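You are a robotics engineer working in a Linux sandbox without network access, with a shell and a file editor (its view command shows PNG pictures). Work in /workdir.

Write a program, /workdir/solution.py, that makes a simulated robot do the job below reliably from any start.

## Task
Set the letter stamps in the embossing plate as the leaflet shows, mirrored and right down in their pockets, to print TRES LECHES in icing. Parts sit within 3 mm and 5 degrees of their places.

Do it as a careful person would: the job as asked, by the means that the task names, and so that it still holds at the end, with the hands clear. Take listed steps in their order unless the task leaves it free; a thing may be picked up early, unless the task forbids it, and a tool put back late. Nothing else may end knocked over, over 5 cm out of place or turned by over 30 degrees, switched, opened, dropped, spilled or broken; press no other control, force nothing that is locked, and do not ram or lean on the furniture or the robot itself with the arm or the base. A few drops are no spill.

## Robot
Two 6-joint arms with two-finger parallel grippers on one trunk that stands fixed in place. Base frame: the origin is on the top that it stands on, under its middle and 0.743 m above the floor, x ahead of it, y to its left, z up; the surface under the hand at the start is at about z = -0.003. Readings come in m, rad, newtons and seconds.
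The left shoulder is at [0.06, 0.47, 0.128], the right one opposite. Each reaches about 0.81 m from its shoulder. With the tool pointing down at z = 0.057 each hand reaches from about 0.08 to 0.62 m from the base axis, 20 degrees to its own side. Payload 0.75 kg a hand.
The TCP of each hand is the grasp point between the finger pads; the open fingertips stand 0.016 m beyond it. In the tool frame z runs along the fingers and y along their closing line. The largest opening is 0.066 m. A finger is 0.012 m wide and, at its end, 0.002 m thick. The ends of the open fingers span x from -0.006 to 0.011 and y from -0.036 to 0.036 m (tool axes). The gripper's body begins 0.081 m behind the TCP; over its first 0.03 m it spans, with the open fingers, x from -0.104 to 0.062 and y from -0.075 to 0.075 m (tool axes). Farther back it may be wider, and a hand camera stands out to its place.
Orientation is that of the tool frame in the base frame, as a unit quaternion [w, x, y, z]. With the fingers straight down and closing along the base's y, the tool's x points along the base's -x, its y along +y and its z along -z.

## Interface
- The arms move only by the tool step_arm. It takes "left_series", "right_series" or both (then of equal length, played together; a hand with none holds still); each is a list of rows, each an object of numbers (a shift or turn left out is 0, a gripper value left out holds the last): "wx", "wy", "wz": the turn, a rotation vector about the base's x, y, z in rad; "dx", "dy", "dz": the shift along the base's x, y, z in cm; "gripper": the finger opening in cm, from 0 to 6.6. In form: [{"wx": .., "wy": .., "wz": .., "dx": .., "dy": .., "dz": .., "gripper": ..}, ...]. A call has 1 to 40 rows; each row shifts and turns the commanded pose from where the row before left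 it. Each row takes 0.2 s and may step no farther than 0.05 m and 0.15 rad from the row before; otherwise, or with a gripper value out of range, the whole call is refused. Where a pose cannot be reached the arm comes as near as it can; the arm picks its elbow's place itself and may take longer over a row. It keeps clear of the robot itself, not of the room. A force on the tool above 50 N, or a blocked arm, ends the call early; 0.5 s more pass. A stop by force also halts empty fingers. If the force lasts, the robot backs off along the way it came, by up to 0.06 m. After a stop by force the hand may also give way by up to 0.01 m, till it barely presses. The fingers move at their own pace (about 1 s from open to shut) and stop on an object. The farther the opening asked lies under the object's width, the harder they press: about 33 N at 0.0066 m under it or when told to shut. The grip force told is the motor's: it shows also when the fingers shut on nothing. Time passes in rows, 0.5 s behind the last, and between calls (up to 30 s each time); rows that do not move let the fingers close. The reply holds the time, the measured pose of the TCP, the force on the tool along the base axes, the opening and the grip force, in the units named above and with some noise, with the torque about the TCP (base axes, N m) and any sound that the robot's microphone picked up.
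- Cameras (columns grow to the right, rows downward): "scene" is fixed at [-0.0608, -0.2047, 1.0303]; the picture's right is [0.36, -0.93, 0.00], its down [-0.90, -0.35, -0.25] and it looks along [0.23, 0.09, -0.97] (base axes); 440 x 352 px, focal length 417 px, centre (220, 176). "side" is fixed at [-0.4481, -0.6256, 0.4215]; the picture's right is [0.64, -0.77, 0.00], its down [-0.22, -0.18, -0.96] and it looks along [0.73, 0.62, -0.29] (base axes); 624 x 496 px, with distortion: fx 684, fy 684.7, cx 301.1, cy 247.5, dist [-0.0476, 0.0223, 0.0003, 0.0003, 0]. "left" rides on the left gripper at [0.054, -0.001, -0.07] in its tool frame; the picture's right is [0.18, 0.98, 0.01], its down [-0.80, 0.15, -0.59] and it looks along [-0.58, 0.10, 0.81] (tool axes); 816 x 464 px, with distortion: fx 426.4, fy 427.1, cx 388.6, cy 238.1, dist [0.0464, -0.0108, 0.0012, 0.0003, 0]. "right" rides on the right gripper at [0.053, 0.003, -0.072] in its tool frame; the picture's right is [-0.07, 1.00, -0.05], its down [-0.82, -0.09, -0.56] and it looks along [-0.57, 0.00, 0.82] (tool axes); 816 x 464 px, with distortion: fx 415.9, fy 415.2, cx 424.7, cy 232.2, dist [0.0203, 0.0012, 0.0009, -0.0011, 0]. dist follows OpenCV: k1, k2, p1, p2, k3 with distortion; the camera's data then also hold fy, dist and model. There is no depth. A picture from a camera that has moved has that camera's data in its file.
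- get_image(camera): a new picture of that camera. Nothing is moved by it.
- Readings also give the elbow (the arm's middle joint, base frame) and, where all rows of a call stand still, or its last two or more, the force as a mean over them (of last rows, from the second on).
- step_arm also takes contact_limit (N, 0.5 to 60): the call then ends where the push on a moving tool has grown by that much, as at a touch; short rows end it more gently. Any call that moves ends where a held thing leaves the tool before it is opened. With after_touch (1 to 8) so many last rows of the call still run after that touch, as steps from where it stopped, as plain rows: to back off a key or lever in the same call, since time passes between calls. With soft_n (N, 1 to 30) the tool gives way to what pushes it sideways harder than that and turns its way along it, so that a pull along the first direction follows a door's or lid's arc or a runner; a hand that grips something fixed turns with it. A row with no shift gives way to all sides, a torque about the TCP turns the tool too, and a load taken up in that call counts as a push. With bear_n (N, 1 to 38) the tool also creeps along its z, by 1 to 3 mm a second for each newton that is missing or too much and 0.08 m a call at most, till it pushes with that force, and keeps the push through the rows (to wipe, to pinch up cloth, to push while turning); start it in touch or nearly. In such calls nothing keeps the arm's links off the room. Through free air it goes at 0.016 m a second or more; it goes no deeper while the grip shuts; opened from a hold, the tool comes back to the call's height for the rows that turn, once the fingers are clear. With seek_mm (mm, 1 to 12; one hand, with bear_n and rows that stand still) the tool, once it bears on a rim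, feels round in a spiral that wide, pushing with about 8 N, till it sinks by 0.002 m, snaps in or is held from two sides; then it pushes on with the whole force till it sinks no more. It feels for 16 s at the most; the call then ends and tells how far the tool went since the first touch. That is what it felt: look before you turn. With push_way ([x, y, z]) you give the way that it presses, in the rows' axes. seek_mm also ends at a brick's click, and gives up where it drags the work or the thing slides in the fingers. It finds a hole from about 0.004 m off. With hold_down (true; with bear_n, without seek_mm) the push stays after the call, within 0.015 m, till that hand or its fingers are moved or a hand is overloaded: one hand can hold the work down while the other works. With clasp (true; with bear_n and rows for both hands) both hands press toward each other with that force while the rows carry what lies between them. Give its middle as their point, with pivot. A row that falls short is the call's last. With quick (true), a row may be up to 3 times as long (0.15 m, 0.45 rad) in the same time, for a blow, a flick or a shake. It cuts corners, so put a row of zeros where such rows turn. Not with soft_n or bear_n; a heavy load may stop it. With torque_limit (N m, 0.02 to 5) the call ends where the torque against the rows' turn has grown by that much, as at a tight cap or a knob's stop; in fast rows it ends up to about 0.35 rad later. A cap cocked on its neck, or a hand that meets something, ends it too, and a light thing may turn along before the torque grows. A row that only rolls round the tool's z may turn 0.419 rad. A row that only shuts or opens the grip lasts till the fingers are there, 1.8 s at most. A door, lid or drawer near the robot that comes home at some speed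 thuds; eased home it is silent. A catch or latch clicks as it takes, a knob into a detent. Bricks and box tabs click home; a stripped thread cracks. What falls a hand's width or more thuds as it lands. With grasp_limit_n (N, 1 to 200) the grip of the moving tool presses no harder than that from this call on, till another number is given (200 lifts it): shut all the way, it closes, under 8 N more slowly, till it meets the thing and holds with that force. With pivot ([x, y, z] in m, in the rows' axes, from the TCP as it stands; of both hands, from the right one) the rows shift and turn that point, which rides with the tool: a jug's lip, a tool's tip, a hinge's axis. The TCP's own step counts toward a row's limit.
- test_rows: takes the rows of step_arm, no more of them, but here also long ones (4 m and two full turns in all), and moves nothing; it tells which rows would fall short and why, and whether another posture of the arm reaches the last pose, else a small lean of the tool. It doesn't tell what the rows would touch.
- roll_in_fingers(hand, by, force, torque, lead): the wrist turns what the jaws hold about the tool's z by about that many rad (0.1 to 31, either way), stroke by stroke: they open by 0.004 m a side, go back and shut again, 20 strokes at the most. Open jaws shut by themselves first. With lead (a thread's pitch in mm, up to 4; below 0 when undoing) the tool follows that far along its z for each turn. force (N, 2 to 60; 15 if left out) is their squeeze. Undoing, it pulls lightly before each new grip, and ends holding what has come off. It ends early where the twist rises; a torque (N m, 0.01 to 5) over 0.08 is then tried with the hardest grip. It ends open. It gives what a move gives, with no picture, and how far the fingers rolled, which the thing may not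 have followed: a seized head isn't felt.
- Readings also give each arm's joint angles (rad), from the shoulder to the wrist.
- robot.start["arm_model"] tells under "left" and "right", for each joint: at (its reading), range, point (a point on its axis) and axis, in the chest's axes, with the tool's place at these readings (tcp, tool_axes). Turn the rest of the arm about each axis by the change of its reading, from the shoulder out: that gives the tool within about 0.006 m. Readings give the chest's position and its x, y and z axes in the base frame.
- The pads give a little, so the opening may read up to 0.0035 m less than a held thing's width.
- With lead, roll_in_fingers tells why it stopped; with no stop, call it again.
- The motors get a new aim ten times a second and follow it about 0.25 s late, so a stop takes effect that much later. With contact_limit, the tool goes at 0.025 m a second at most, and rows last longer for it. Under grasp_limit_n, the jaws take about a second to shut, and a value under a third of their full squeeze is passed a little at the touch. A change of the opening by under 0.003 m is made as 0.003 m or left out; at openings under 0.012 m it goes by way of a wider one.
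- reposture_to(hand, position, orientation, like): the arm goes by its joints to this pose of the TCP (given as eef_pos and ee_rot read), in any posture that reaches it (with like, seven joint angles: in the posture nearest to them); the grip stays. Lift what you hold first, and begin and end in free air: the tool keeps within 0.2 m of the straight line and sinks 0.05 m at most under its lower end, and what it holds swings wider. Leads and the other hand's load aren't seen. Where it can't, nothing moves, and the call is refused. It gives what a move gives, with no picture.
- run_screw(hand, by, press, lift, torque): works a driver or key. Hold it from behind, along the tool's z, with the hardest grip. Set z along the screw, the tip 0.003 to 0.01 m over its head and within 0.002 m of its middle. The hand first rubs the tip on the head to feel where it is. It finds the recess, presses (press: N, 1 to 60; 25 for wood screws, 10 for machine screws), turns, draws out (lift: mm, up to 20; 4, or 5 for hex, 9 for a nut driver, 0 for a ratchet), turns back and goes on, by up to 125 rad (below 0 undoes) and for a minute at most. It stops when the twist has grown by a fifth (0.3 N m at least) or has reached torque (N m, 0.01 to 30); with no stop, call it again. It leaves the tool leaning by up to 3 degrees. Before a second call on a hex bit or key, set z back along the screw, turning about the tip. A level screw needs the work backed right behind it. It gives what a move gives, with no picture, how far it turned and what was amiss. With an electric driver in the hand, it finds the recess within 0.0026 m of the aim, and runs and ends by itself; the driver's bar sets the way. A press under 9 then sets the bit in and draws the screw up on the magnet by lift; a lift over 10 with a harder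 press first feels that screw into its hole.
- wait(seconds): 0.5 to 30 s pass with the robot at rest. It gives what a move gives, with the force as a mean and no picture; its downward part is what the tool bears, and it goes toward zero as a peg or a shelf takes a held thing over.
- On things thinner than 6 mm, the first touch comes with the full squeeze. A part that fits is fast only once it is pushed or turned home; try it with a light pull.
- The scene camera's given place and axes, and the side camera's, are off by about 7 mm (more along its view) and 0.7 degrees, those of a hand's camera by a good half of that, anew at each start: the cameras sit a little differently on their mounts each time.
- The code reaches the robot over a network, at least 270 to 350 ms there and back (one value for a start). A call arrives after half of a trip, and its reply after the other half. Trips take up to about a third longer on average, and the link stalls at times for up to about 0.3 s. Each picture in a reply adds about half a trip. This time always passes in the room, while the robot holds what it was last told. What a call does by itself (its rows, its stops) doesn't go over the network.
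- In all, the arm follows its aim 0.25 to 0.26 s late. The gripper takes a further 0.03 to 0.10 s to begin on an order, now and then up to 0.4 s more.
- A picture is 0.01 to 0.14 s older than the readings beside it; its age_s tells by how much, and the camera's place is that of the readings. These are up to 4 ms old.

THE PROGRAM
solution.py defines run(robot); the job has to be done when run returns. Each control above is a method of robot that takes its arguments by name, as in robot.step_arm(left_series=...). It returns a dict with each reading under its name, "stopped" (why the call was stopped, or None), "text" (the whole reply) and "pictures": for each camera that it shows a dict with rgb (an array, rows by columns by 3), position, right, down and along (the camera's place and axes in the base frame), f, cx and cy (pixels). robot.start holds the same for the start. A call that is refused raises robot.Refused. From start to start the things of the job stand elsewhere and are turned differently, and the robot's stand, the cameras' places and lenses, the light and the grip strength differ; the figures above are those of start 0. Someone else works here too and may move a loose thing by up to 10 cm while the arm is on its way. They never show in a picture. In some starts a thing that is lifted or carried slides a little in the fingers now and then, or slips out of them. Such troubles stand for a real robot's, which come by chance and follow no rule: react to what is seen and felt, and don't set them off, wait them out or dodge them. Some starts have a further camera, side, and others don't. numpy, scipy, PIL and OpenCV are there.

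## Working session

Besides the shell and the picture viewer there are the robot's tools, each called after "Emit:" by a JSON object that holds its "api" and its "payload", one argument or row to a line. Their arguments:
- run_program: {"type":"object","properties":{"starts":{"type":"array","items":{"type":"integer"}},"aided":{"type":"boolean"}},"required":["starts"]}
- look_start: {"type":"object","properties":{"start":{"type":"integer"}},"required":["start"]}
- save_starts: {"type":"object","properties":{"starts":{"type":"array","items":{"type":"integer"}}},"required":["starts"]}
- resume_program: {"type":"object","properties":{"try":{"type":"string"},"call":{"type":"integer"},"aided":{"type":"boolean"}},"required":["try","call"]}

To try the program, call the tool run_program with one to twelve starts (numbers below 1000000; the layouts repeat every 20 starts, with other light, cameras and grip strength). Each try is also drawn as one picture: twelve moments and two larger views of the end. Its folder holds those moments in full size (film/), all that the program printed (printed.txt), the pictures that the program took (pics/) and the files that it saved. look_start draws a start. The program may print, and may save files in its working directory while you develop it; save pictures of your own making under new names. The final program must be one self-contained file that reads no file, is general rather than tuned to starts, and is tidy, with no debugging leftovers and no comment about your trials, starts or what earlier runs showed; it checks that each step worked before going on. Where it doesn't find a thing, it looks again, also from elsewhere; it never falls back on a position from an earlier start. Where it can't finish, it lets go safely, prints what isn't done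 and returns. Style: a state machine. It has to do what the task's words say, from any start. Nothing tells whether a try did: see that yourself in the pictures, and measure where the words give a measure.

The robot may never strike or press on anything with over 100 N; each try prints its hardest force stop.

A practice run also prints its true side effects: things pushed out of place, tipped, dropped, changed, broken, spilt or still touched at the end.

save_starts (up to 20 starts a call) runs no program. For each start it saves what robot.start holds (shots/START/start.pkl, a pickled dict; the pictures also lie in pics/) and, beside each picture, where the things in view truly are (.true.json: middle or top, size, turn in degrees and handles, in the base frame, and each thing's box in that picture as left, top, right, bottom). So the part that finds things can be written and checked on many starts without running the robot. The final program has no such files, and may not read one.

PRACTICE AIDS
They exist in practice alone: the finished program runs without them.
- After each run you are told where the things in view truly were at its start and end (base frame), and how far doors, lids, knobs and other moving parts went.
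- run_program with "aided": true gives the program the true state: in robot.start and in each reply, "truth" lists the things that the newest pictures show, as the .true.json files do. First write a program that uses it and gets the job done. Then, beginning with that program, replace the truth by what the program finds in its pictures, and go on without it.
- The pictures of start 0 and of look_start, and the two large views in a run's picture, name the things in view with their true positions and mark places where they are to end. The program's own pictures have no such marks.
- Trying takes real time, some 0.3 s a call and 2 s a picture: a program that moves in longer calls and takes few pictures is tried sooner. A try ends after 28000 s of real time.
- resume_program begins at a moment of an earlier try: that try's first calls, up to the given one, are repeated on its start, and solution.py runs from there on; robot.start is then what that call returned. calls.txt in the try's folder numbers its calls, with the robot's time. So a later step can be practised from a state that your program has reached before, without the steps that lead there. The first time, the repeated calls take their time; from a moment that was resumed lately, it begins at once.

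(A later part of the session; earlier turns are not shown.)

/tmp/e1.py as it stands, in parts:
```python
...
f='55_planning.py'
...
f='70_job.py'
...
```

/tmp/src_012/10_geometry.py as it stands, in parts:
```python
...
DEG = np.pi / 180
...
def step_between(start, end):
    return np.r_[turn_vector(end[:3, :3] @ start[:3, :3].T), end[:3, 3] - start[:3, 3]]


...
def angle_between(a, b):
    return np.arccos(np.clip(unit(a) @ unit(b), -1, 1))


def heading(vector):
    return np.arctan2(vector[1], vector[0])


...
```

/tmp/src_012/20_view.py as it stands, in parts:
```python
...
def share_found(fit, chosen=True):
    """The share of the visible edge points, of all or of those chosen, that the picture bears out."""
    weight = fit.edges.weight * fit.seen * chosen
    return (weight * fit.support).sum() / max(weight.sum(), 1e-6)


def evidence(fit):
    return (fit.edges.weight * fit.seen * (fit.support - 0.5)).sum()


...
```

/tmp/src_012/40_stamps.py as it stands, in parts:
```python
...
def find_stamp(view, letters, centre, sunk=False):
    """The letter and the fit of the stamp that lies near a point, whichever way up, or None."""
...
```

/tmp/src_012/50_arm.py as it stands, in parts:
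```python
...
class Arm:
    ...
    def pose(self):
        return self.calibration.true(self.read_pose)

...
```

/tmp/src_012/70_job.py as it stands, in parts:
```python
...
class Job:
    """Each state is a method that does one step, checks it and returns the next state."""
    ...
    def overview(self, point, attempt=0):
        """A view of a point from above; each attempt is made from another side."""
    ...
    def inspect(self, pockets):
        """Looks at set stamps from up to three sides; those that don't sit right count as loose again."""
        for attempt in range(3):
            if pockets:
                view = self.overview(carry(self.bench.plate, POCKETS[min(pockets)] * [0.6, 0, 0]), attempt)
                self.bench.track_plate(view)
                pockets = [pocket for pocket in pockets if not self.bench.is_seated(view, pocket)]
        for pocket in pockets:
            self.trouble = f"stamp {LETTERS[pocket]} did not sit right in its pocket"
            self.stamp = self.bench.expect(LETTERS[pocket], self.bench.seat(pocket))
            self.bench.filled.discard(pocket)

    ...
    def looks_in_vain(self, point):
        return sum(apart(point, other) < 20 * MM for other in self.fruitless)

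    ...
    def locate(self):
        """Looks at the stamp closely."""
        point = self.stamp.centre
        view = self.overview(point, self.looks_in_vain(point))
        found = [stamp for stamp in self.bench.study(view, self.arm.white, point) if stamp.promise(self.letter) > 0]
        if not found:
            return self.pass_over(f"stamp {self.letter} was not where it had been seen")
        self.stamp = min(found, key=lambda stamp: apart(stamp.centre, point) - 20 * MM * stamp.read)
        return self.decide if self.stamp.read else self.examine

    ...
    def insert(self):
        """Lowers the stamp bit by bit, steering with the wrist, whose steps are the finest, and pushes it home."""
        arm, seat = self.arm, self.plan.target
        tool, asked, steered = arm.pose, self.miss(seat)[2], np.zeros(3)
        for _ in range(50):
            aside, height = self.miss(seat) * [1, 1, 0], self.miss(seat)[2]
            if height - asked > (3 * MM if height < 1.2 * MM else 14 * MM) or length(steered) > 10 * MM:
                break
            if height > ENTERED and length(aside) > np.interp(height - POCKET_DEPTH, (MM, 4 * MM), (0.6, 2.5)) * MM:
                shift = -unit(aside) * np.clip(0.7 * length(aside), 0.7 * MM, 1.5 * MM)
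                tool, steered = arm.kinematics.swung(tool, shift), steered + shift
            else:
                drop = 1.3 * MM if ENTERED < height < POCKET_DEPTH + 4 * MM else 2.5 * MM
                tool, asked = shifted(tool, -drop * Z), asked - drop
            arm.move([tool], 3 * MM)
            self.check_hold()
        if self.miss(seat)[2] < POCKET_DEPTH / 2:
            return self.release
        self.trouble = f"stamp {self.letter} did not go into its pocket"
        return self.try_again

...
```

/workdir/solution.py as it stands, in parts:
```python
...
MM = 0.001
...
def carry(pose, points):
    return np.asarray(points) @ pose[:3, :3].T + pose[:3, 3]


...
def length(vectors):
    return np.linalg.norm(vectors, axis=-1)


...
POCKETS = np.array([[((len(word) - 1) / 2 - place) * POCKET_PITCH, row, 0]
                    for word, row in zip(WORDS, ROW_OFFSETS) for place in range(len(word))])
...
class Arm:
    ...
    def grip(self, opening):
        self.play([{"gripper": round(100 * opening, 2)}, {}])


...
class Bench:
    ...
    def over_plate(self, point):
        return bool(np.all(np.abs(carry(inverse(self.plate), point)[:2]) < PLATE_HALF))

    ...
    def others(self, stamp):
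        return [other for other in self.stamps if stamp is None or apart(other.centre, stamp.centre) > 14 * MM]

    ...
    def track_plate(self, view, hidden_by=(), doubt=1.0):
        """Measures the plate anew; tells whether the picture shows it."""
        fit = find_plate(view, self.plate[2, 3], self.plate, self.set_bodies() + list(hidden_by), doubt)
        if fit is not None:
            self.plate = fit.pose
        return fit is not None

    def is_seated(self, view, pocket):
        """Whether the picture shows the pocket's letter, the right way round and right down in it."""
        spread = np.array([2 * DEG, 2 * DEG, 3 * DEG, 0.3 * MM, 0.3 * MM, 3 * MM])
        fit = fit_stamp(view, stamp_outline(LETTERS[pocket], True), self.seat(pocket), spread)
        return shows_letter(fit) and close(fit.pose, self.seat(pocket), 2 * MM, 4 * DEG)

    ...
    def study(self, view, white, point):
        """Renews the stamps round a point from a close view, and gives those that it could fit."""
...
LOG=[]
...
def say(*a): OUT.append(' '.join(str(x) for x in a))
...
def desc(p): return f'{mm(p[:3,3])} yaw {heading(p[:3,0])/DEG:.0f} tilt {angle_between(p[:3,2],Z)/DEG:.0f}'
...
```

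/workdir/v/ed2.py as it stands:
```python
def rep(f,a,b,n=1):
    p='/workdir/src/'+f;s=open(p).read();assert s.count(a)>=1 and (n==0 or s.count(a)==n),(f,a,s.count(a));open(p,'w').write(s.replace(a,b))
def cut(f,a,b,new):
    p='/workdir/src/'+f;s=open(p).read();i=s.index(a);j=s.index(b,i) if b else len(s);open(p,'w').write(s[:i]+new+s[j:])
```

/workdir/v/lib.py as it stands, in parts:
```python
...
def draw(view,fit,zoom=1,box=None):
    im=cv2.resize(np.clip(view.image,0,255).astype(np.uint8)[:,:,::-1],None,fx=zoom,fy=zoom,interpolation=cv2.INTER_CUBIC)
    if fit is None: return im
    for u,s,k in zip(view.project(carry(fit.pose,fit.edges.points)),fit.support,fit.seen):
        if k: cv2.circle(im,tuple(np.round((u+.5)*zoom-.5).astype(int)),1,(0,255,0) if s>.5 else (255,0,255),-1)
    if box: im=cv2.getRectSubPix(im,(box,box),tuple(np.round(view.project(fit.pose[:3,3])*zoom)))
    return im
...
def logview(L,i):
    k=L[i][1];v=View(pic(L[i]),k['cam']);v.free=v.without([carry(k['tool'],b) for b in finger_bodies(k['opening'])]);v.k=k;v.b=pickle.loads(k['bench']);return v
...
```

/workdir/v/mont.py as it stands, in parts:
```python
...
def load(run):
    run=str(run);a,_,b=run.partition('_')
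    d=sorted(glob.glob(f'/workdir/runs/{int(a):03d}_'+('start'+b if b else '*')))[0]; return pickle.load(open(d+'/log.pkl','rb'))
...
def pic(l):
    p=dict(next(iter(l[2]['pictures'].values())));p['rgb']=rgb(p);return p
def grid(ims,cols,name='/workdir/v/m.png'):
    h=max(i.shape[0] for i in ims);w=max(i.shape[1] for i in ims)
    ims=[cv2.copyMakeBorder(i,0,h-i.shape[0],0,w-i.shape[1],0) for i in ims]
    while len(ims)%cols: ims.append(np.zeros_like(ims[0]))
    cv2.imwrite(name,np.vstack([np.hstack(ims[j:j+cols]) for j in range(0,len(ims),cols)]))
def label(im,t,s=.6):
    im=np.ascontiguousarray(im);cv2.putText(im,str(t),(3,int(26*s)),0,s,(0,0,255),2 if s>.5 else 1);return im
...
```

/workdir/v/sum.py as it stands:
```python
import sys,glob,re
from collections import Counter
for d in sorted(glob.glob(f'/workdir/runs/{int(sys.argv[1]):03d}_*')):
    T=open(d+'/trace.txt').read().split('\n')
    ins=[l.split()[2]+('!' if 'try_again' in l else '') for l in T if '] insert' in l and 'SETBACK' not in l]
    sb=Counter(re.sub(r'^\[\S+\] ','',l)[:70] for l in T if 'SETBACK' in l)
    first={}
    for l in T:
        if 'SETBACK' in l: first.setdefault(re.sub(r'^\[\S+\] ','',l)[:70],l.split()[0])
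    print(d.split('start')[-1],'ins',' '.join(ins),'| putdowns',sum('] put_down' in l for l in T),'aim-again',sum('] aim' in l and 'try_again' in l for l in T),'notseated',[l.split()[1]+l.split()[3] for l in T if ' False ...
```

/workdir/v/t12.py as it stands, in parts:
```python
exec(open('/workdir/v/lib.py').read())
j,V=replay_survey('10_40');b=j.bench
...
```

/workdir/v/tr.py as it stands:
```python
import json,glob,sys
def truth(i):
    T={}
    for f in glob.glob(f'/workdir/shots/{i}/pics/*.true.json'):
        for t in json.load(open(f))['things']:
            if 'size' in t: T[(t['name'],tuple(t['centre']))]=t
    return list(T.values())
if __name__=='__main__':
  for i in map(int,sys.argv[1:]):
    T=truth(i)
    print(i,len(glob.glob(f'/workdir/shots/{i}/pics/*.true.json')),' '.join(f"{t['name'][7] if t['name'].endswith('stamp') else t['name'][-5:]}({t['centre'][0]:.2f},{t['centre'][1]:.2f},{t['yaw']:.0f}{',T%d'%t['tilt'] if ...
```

```bash
cd /workdir && cat > v/t7.py <<'E'
exec(open('/workdir/v/lib.py').read())
ims=[]
L=load('12_52')
for i in (101,109,121,129):
    v=logview(L,i)
    r=find_stamp(v,'T',v.k['at'][:3,3]);f=r[1]
    print(i,np.round(f.pose[:3,3]*1000,1),round(heading(f.pose[:3,0])/DEG),round(angle_between(f.pose[:3,2],Z)/DEG),round(evidence(f),1),round(share_found(f),2),round(share_found(f,f.edges.weight==1),2),round(share_found(f,f.edges.polarity!=0),2),pic(L[i]).get('age_s'),np.round(step_between(v.k['tool'],v.k['armpose'])*1000,1))
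    ims.append(label(draw(v,f,2,500),i))
grid(ims,4)
for i in range(111,117): print(L[i][2]['text'].replace('\n',' ')[:330])
E
OMP_NUM_THREADS=1 python3 v/t7.py
```

```text
101 [201.6 261.8  10.6] -68 0 36.8 0.92 0.92 0.96 0.031 [-1.7  0.3 -0.6 -0.2  0.1  0.1]
109 [201.7 262.8   7.3] -69 0 21.8 0.86 0.86 0.84 0.025 [ 0.3  0.7  0.9 -0.1  0.  -0.1]
121 [201.4 261.8  10.7] -69 0 39.2 0.95 0.96 0.98 0.024 [-0.6  2.2 -1.1  0.1  0.2  0.4]
129 [202.1 261.3   9.5] -69 0 34.9 0.91 0.91 0.95 0.027 [-1.1  0.9 -1.4 -0.2 -0.1  0.2]
time: 169.2 left_eef_pos: [0.1986, 0.2777, 0.0467] left_ee_rot: [0.095, 0.801, -0.571, 0.153] left_contact_force: [-0.3, -1.3, 4.8] left_torque: [0.23, 0.15, -0.09] left_width: 0.0378 left_gripper_force: 0.0 left_joint angles: [0.85, -0.391, 0.0, 2.669, 0.229, 0.532, 2.573] left_elbow: [0.021, 0.5151, 0.4279] right_eef_pos: [0.2
time: 171.2 left_eef_pos: [0.2006, 0.2761, 0.0408] left_ee_rot: [0.101, 0.8, -0.572, 0.153] left_contact_force: [0.3, -1.3, 5.9] left_torque: [0.2, 0.17, -0.11] left_width: 0.0378 left_gripper_force: 0.0 left_joint angles: [0.834, -0.36, 0.0, 2.674, 0.276, 0.499, 2.512] left_elbow: [0.0258, 0.5072, 0.4301] right_eef_pos: [0.2907
time: 173.2 left_eef_pos: [0.2018, 0.2744, 0.0349] left_ee_rot: [0.1, 0.802, -0.569, 0.152] left_contact_force: [2.4, 0.0, 4.7] left_torque: [0.18, 0.19, -0.08] left_width: 0.0378 left_gripper_force: 0.1 left_joint angles: [0.84, -0.332, 0.0, 2.676, 0.281, 0.468, 2.519] left_elbow: [0.0319, 0.501, 0.431] right_eef_pos: [0.2907, 
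time: 175.1 left_eef_pos: [0.2008, 0.2739, 0.0315] left_ee_rot: [0.099, 0.803, -0.569, 0.149] left_contact_force: [0.1, 1.1, 5.0] left_torque: [0.14, 0.22, -0.04] left_width: 0.0378 left_gripper_force: 0.0 left_joint angles: [0.846, -0.316, 0.0, 2.679, 0.283, 0.456, 2.52] left_elbow: [0.0361, 0.4971, 0.432] right_eef_pos: [0.290
time: 177.1 left_eef_pos: [0.2008, 0.2739, 0.0315] left_ee_rot: [0.099, 0.803, -0.569, 0.149] left_contact_force: [0.8, 1.4, 5.6] left_torque: [0.19, 0.25, -0.01] left_width: 0.0378 left_gripper_force: 0.0 left_joint angles: [0.846, -0.316, 0.0, 2.679, 0.283, 0.456, 2.52] left_elbow: [0.0361, 0.4971, 0.432] right_eef_pos: [0.290
time: 179.3 left_eef_pos: [0.196, 0.2716, 0.0504] left_ee_rot: [0.105, 0.8, -0.574, 0.141] left_contact_force: [0.9, -0.1, -7.8] left_torque: [-0.25, -0.21, 0.08] left_width: 0.0378 left_gripper_force: 0.0 left_joint angles: [0.855, -0.382, 0.0, 2.642, 0.262, 0.567, 2.552] left_elbow: [0.0231, 0.5129, 0.4291] right_eef_pos: [0.2
```

View /workdir/v/m.png

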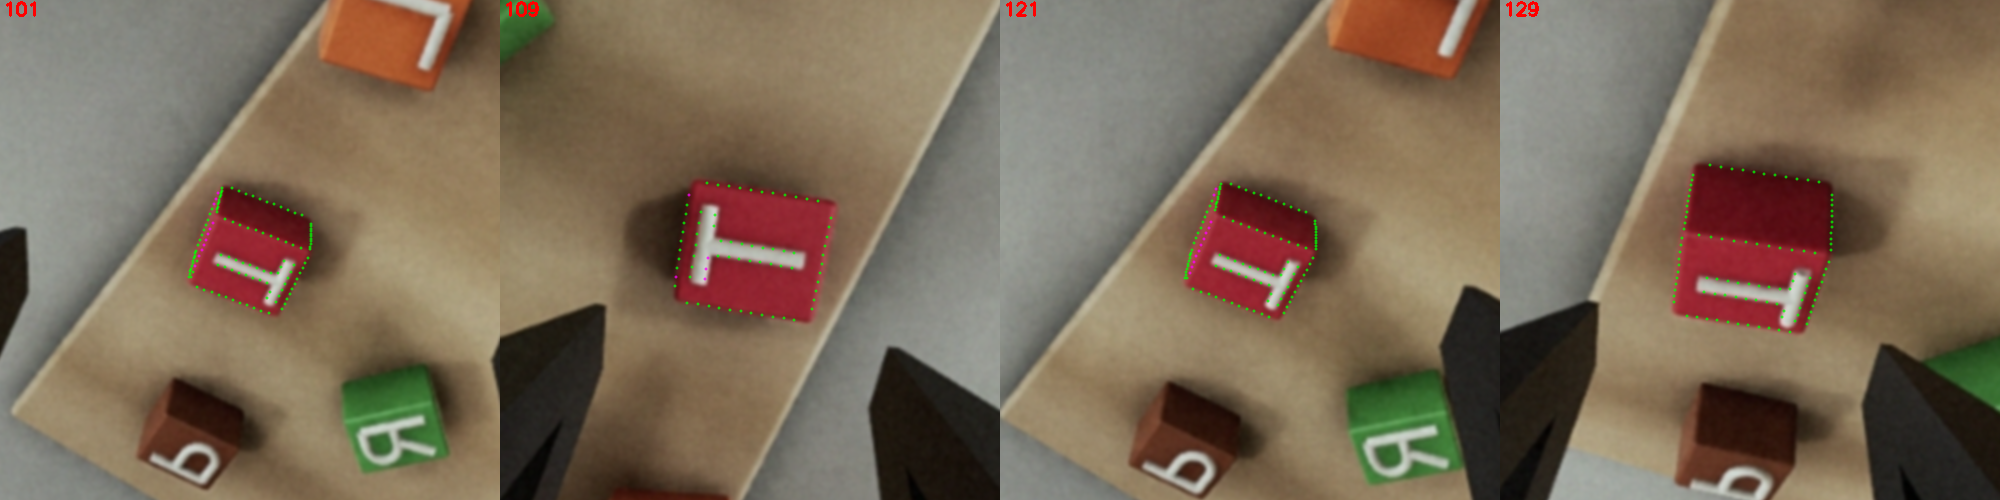

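```bash
cd /workdir && cat > /tmp/e3.py <<'E'
exec(open('/workdir/v/ed2.py').read())
f='70_job.py'
rep(f,"if height - asked > (3 * MM if height < 1.2 * MM else 14 * MM) or length(steered) > 10 * MM:","if height - asked > np.interp(height / MM, (1.2, 2.5, 4.5), (3, 4, 14)) * MM or length(steered) > 10 * MM:")
rep(f,"carry(self.bench.plate, POCKETS[min(pockets)] * [0.6, 0, 0])","carry(self.bench.plate, POCKETS[pockets].mean(0))")
rep(f,'''        view = self.overview(point, self.looks_in_vain(point))
''','''        view = self.overview(point, self.looks_in_vain(point))
        if bench.over_plate(point) and bench.track_plate(view) and bench.is_seated(view, self.pocket):
            bench.filled.add(self.pocket)
            bench.stamps = bench.others(self.stamp)
            return self.choose
''')
rep(f,'''        """Looks at the stamp closely."""
        point = self.stamp.centre
''','''        """Looks at the stamp closely."""
        bench, point = self.bench, self.stamp.centre
''')
rep(f,"found = [stamp for stamp in self.bench.study(view, self.arm.white, point)","found = [stamp for stamp in bench.study(view, self.arm.white, point)")
E
python3 /tmp/e3.py; cat dev.sh; cat > exp/drop.py <<'E'

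_ch=Job.check_hold;_N=Counter()
_WHEN={1:1,3:2,5:3,6:1,7:2,8:4}
def _check(self):
    _N[self.pocket]+=1
    if _WHEN.get(self.pocket)==_N[self.pocket]:
        say('   DROP',len(LOG),self.letter,desc(self.arm.pose@self.hold));self.arm.grip(40*MM);self.arm.grip(0)
    _ch(self)
Job.check_hold=_check
E
sh dev.sh; cat exp/drop.py >> solution.py
```

```text
cd /workdir && cat src/*.py exp/rec.py exp/dev.py > solution.py && python3 -c "import ast;ast.parse(open('solution.py').read())" && echo built dev
built dev
```

Emit:
{"api": "run_program", "payload": {
  "starts": [42,45,51,56]
}}

```text
start 42: the program ran to its end; ended at 2749 s after 1561 calls; force stops 0; side effects: none; picture: runs/013_start42/film.png
truly, at the start (base frame, m): embossing plate middle [0.342, -0.055, 0.003], turned -99.0 degrees; letter t stamp middle [0.356, -0.196, 0.011], turned -73.0 degrees; letter r stamp middle [0.353, -0.298, 0.012], turned 110.0 degrees; letter e stamp middle [0.295, -0.459, 0.003], turned 71.0 degrees; letter s stamp middle [0.253, -0.318, 0.012], turned 72.0 degrees; letter l stamp middle [0.115, 0.176, 0.003], turned -9.0 degrees; letter e stamp middle [0.508, -0.433, 0.003], turned -7.0 degrees; letter c stamp middle [0.286, 0.213, 0.012], turned -121.0 degrees; letter h stamp middle [0.404, 0.154, 0.011], turned 157.0 degrees; letter e stamp middle [0.187, 0.314, 0.003], turned 124.0 degrees; letter s stamp middle [0.327, 0.198, 0.012], turned -85.0 degrees; letter p stamp middle [0.267, 0.148, 0.012], turned -81.0 degrees; stamp board middle [0.32, 0.208, -0.003], turned -89.0 degrees; embosser leaflet middle [0.572, -0.031, 0.136], turned -88.0 degrees; letter a stamp middle [0.27, -0.222, 0.011], turned 90.0 degrees; letter board middle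 [0.324, -0.281, -0.003], turned -90.0 degrees
truly, at the end (base frame, m): embossing plate middle [0.339, -0.054, 0.003], turned -100.0 degrees; letter t stamp middle [0.359, -0.099, 0.015], turned -100.0 degrees; letter r stamp middle [0.364, -0.073, 0.015], turned -100.0 degrees; letter e stamp middle [0.369, -0.046, 0.015], turned -100.0 degrees; letter s stamp middle [0.373, -0.02, 0.015], turned -100.0 degrees; letter l stamp middle [0.299, -0.116, 0.015], turned -100.0 degrees; letter e stamp middle [0.304, -0.089, 0.015], turned -100.0 degrees; letter c stamp middle [0.309, -0.063, 0.015], turned -100.0 degrees; letter h stamp middle [0.314, -0.036, 0.015], turned -100.0 degrees; letter e stamp middle [0.318, -0.009, 0.015], turned -100.0 degrees; letter s stamp middle [0.323, 0.017, 0.015], turned 79.0 degrees; letter board middle [0.324, -0.281, -0.003], turned -90.0 degrees; letter a stamp middle [0.27, -0.222, 0.011], turned 90.0 degrees; stamp board middle [0.32, 0.208, -0.003], turned -89.0 degrees; letter p stamp middle [0.267, 0.148, 0.012], turned -81.0 degrees
All stamps of TRES LECHES are set.

start 45: the program ran to its end; ended at 2297 s after 1390 calls; force stops 0; side effects: none; picture: runs/013_start45/film.png
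truly, at the start (base frame, m): embossing plate middle [0.366, 0.062, 0.0], turned -85.0 degrees; letter t stamp middle [0.395, -0.114, 0.008], turned 99.0 degrees; letter e stamp middle [0.195, -0.136, 0.0], turned -45.0 degrees; letter s stamp middle [0.373, -0.26, 0.008], turned 109.0 degrees; letter l stamp middle [0.24, 0.493, 0.0], turned 86.0 degrees; letter e stamp middle [0.43, 0.255, 0.008], turned -88.0 degrees; letter c stamp middle [0.353, 0.288, 0.008], turned 68.0 degrees; letter h stamp middle [0.352, -0.216, 0.008], turned 141.0 degrees; letter e stamp middle [0.214, 0.369, 0.0], turned -144.0 degrees; letter s stamp middle [0.289, -0.228, 0.008], turned 51.0 degrees; letter a stamp middle [0.297, -0.145, 0.008], turned 86.0 degrees; letter p stamp middle [0.292, 0.268, 0.008], turned -81.0 degrees; letter board middle [0.347, -0.206, -0.006], turned -94.0 degrees; stamp board middle [0.344, 0.327, -0.006], turned -89.0 degrees; embosser leaflet middle [0.607, 0.109, 0.133], turned -100.0 degrees
truly, at the end (base frame, m): embossing plate middle [0.367, 0.064, 0.0], turned -86.0 degrees; letter t stamp middle [0.398, 0.026, 0.012], turned -86.0 degrees; letter r stamp middle [0.396, 0.052, 0.012], turned -86.0 degrees; letter e stamp middle [0.336, 0.102, 0.012], turned -86.0 degrees; letter s stamp middle [0.392, 0.106, 0.012], turned -86.0 degrees; letter l stamp middle [0.345, -0.006, 0.012], turned -85.0 degrees; letter e stamp middle [0.343, 0.021, 0.012], turned -86.0 degrees; letter c stamp middle [0.341, 0.048, 0.012], turned -86.0 degrees; letter h stamp middle [0.338, 0.075, 0.012], turned 94.0 degrees; letter e stamp middle [0.394, 0.079, 0.012], turned -85.0 degrees; letter s stamp middle [0.334, 0.129, 0.012], turned 94.0 degrees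; stamp board middle [0.344, 0.327, -0.006], turned -89.0 degrees; letter p stamp middle [0.292, 0.268, 0.008], turned -81.0 degrees; letter board middle [0.347, -0.206, -0.006], turned -94.0 degrees; letter a stamp middle [0.297, -0.145, 0.008], turned 86.0 degrees
All stamps of TRES LECHES are set.

start 51: the program ran to its end; ended at 2727 s after 1503 calls; force stops 0; side effects: none; picture: runs/013_start51/film.png
truly, at the start (base frame, m): embossing plate middle [0.36, 0.05, 0.005], turned -104.0 degrees; letter t stamp middle [0.342, -0.102, 0.006], turned -94.0 degrees; letter r stamp middle [0.19, 0.222, 0.006], turned 121.0 degrees; letter e stamp middle [0.352, 0.25, 0.014], turned -164.0 degrees; letter s stamp middle [0.285, 0.308, 0.015], turned 134.0 degrees; letter l stamp middle [0.275, -0.355, 0.014], turned 154.0 degrees; letter e stamp middle [0.355, -0.32, 0.014], turned -86.0 degrees; letter c stamp middle [0.247, -0.256, 0.014], turned -145.0 degrees; letter h stamp middle [0.397, 0.218, 0.014], turned 83.0 degrees; letter e stamp middle [0.351, 0.347, 0.014], turned -78.0 degrees; letter s stamp middle [0.335, -0.249, 0.014], turned 119.0 degrees; letter p stamp middle [0.286, 0.212, 0.015], turned -77.0 degrees; stamp board middle [0.333, 0.273, 0.0], turned -85.0 degrees; letter a stamp middle [0.266, -0.21, 0.014], turned 100.0 degrees; letter board middle [0.327, -0.256, 0.0], turned -80.0 degrees; embosser leaflet middle [0.623, 0.07, 0.129], turned -94.0 degrees
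truly, at the end (base frame, m): embossing plate middle [0.359, 0.049, 0.005], turned -104.0 degrees; letter t stamp middle [0.376, 0.003, 0.018], turned -104.0 degrees; letter r stamp middle [0.383, 0.029, 0.018], turned -104.0 degrees; letter e stamp middle [0.342, 0.095, 0.018], turned -104.0 degrees; letter s stamp middle [0.396, 0.081, 0.018], turned -104.0 degrees; letter l stamp middle [0.316, -0.01, 0.018], turned -104.0 degrees; letter e stamp middle [0.322, 0.017, 0.018], turned -104.0 degrees; letter c stamp middle [0.329, 0.043, 0.018], turned -104.0 degrees; letter h stamp middle [0.335, 0.069, 0.018], turned 76.0 degrees; letter e stamp middle [0.39, 0.055, 0.018], turned -104.0 degrees; letter s stamp middle [0.348, 0.121, 0.018], turned 76.0 degrees; stamp board middle [0.333, 0.273, 0.0], turned -85.0 degrees; letter board middle [0.327, -0.256, 0.0], turned -80.0 degrees; letter p stamp middle [0.286, 0.212, 0.015], turned -77.0 degrees; letter a stamp middle [0.266, -0.21, 0.014], turned 100.0 degrees
All stamps of TRES LECHES are set.

start 56: the program ran to its end; ended at 3859 s after 1969 calls; force stops 2, the hardest at 50 N; side effects: none; picture: runs/013_start56/film.png
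truly, at the start (base frame, m): embossing plate middle [0.343, -0.087, 0.001], turned -89.0 degrees; letter t stamp middle [0.319, -0.333, 0.01], turned -81.0 degrees; letter r stamp middle [0.258, 0.187, 0.01], turned -132.0 degrees; letter e stamp middle [0.245, -0.346, 0.01], turned 159.0 degrees; letter s stamp middle [0.445, 0.162, 0.01], turned -132.0 degrees; letter l stamp middle [0.168, 0.318, 0.002], turned 127.0 degrees; letter e stamp middle [0.372, -0.361, 0.01], turned 78.0 degrees; letter c stamp middle [0.302, -0.406, 0.01], turned -110.0 degrees; letter h stamp middle [0.344, 0.205, 0.01], turned 160.0 degrees; letter e stamp middle [0.315, 0.295, 0.01], turned 52.0 degrees; letter s stamp middle [0.406, -0.291, 0.01], turned 8.0 degrees; letter p stamp middle [0.286, 0.133, 0.01], turned -87.0 degrees; stamp board middle [0.347, 0.19, -0.004], turned -95.0 degrees; letter a stamp middle [0.25, -0.268, 0.01], turned 91.0 degrees; letter board middle [0.308, -0.328, -0.004], turned -89.0 degrees; embosser leaflet middle [0.583, -0.128, 0.117], turned -91.0 degrees
truly, at the end (base frame, m): embossing plate middle [0.429, -0.018, 0.001], turned -83.0 degrees; letter t stamp middle [0.462, -0.055, 0.014], turned -83.0 degrees; letter r stamp middle [0.458, -0.028, 0.014], turned -83.0 degrees; letter e stamp middle [0.455, -0.002, 0.014], turned -83.0 degrees; letter s stamp middle [0.445, 0.165, 0.01], turned -131.0 degrees; letter l stamp middle [0.41, -0.089, 0.014], turned -82.0 degrees; letter e stamp middle [0.404, -0.062, 0.017], turned 97.0 degrees; letter c stamp middle [0.302, -0.406, 0.01], turned -110.0 degrees; letter h stamp middle [0.344, 0.206, 0.01], turned 161.0 degrees; letter e stamp middle [0.263, -0.044, 0.002], turned -30.0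 degrees; letter s stamp middle [0.451, 0.025, 0.014], turned 97.0 degrees; letter board middle [0.308, -0.328, -0.004], turned -89.0 degrees; letter a stamp middle [0.25, -0.268, 0.01], turned 91.0 degrees; stamp board middle [0.347, 0.192, -0.004], turned -94.0 degrees; letter p stamp middle [0.286, 0.134, 0.01], turned -86.0 degrees
Not done: stamp E did not lie as it had been seen. Not set: E (pocket 6), C (pocket 7), H (pocket 8), E (pocket 9), S (pocket 10).
```

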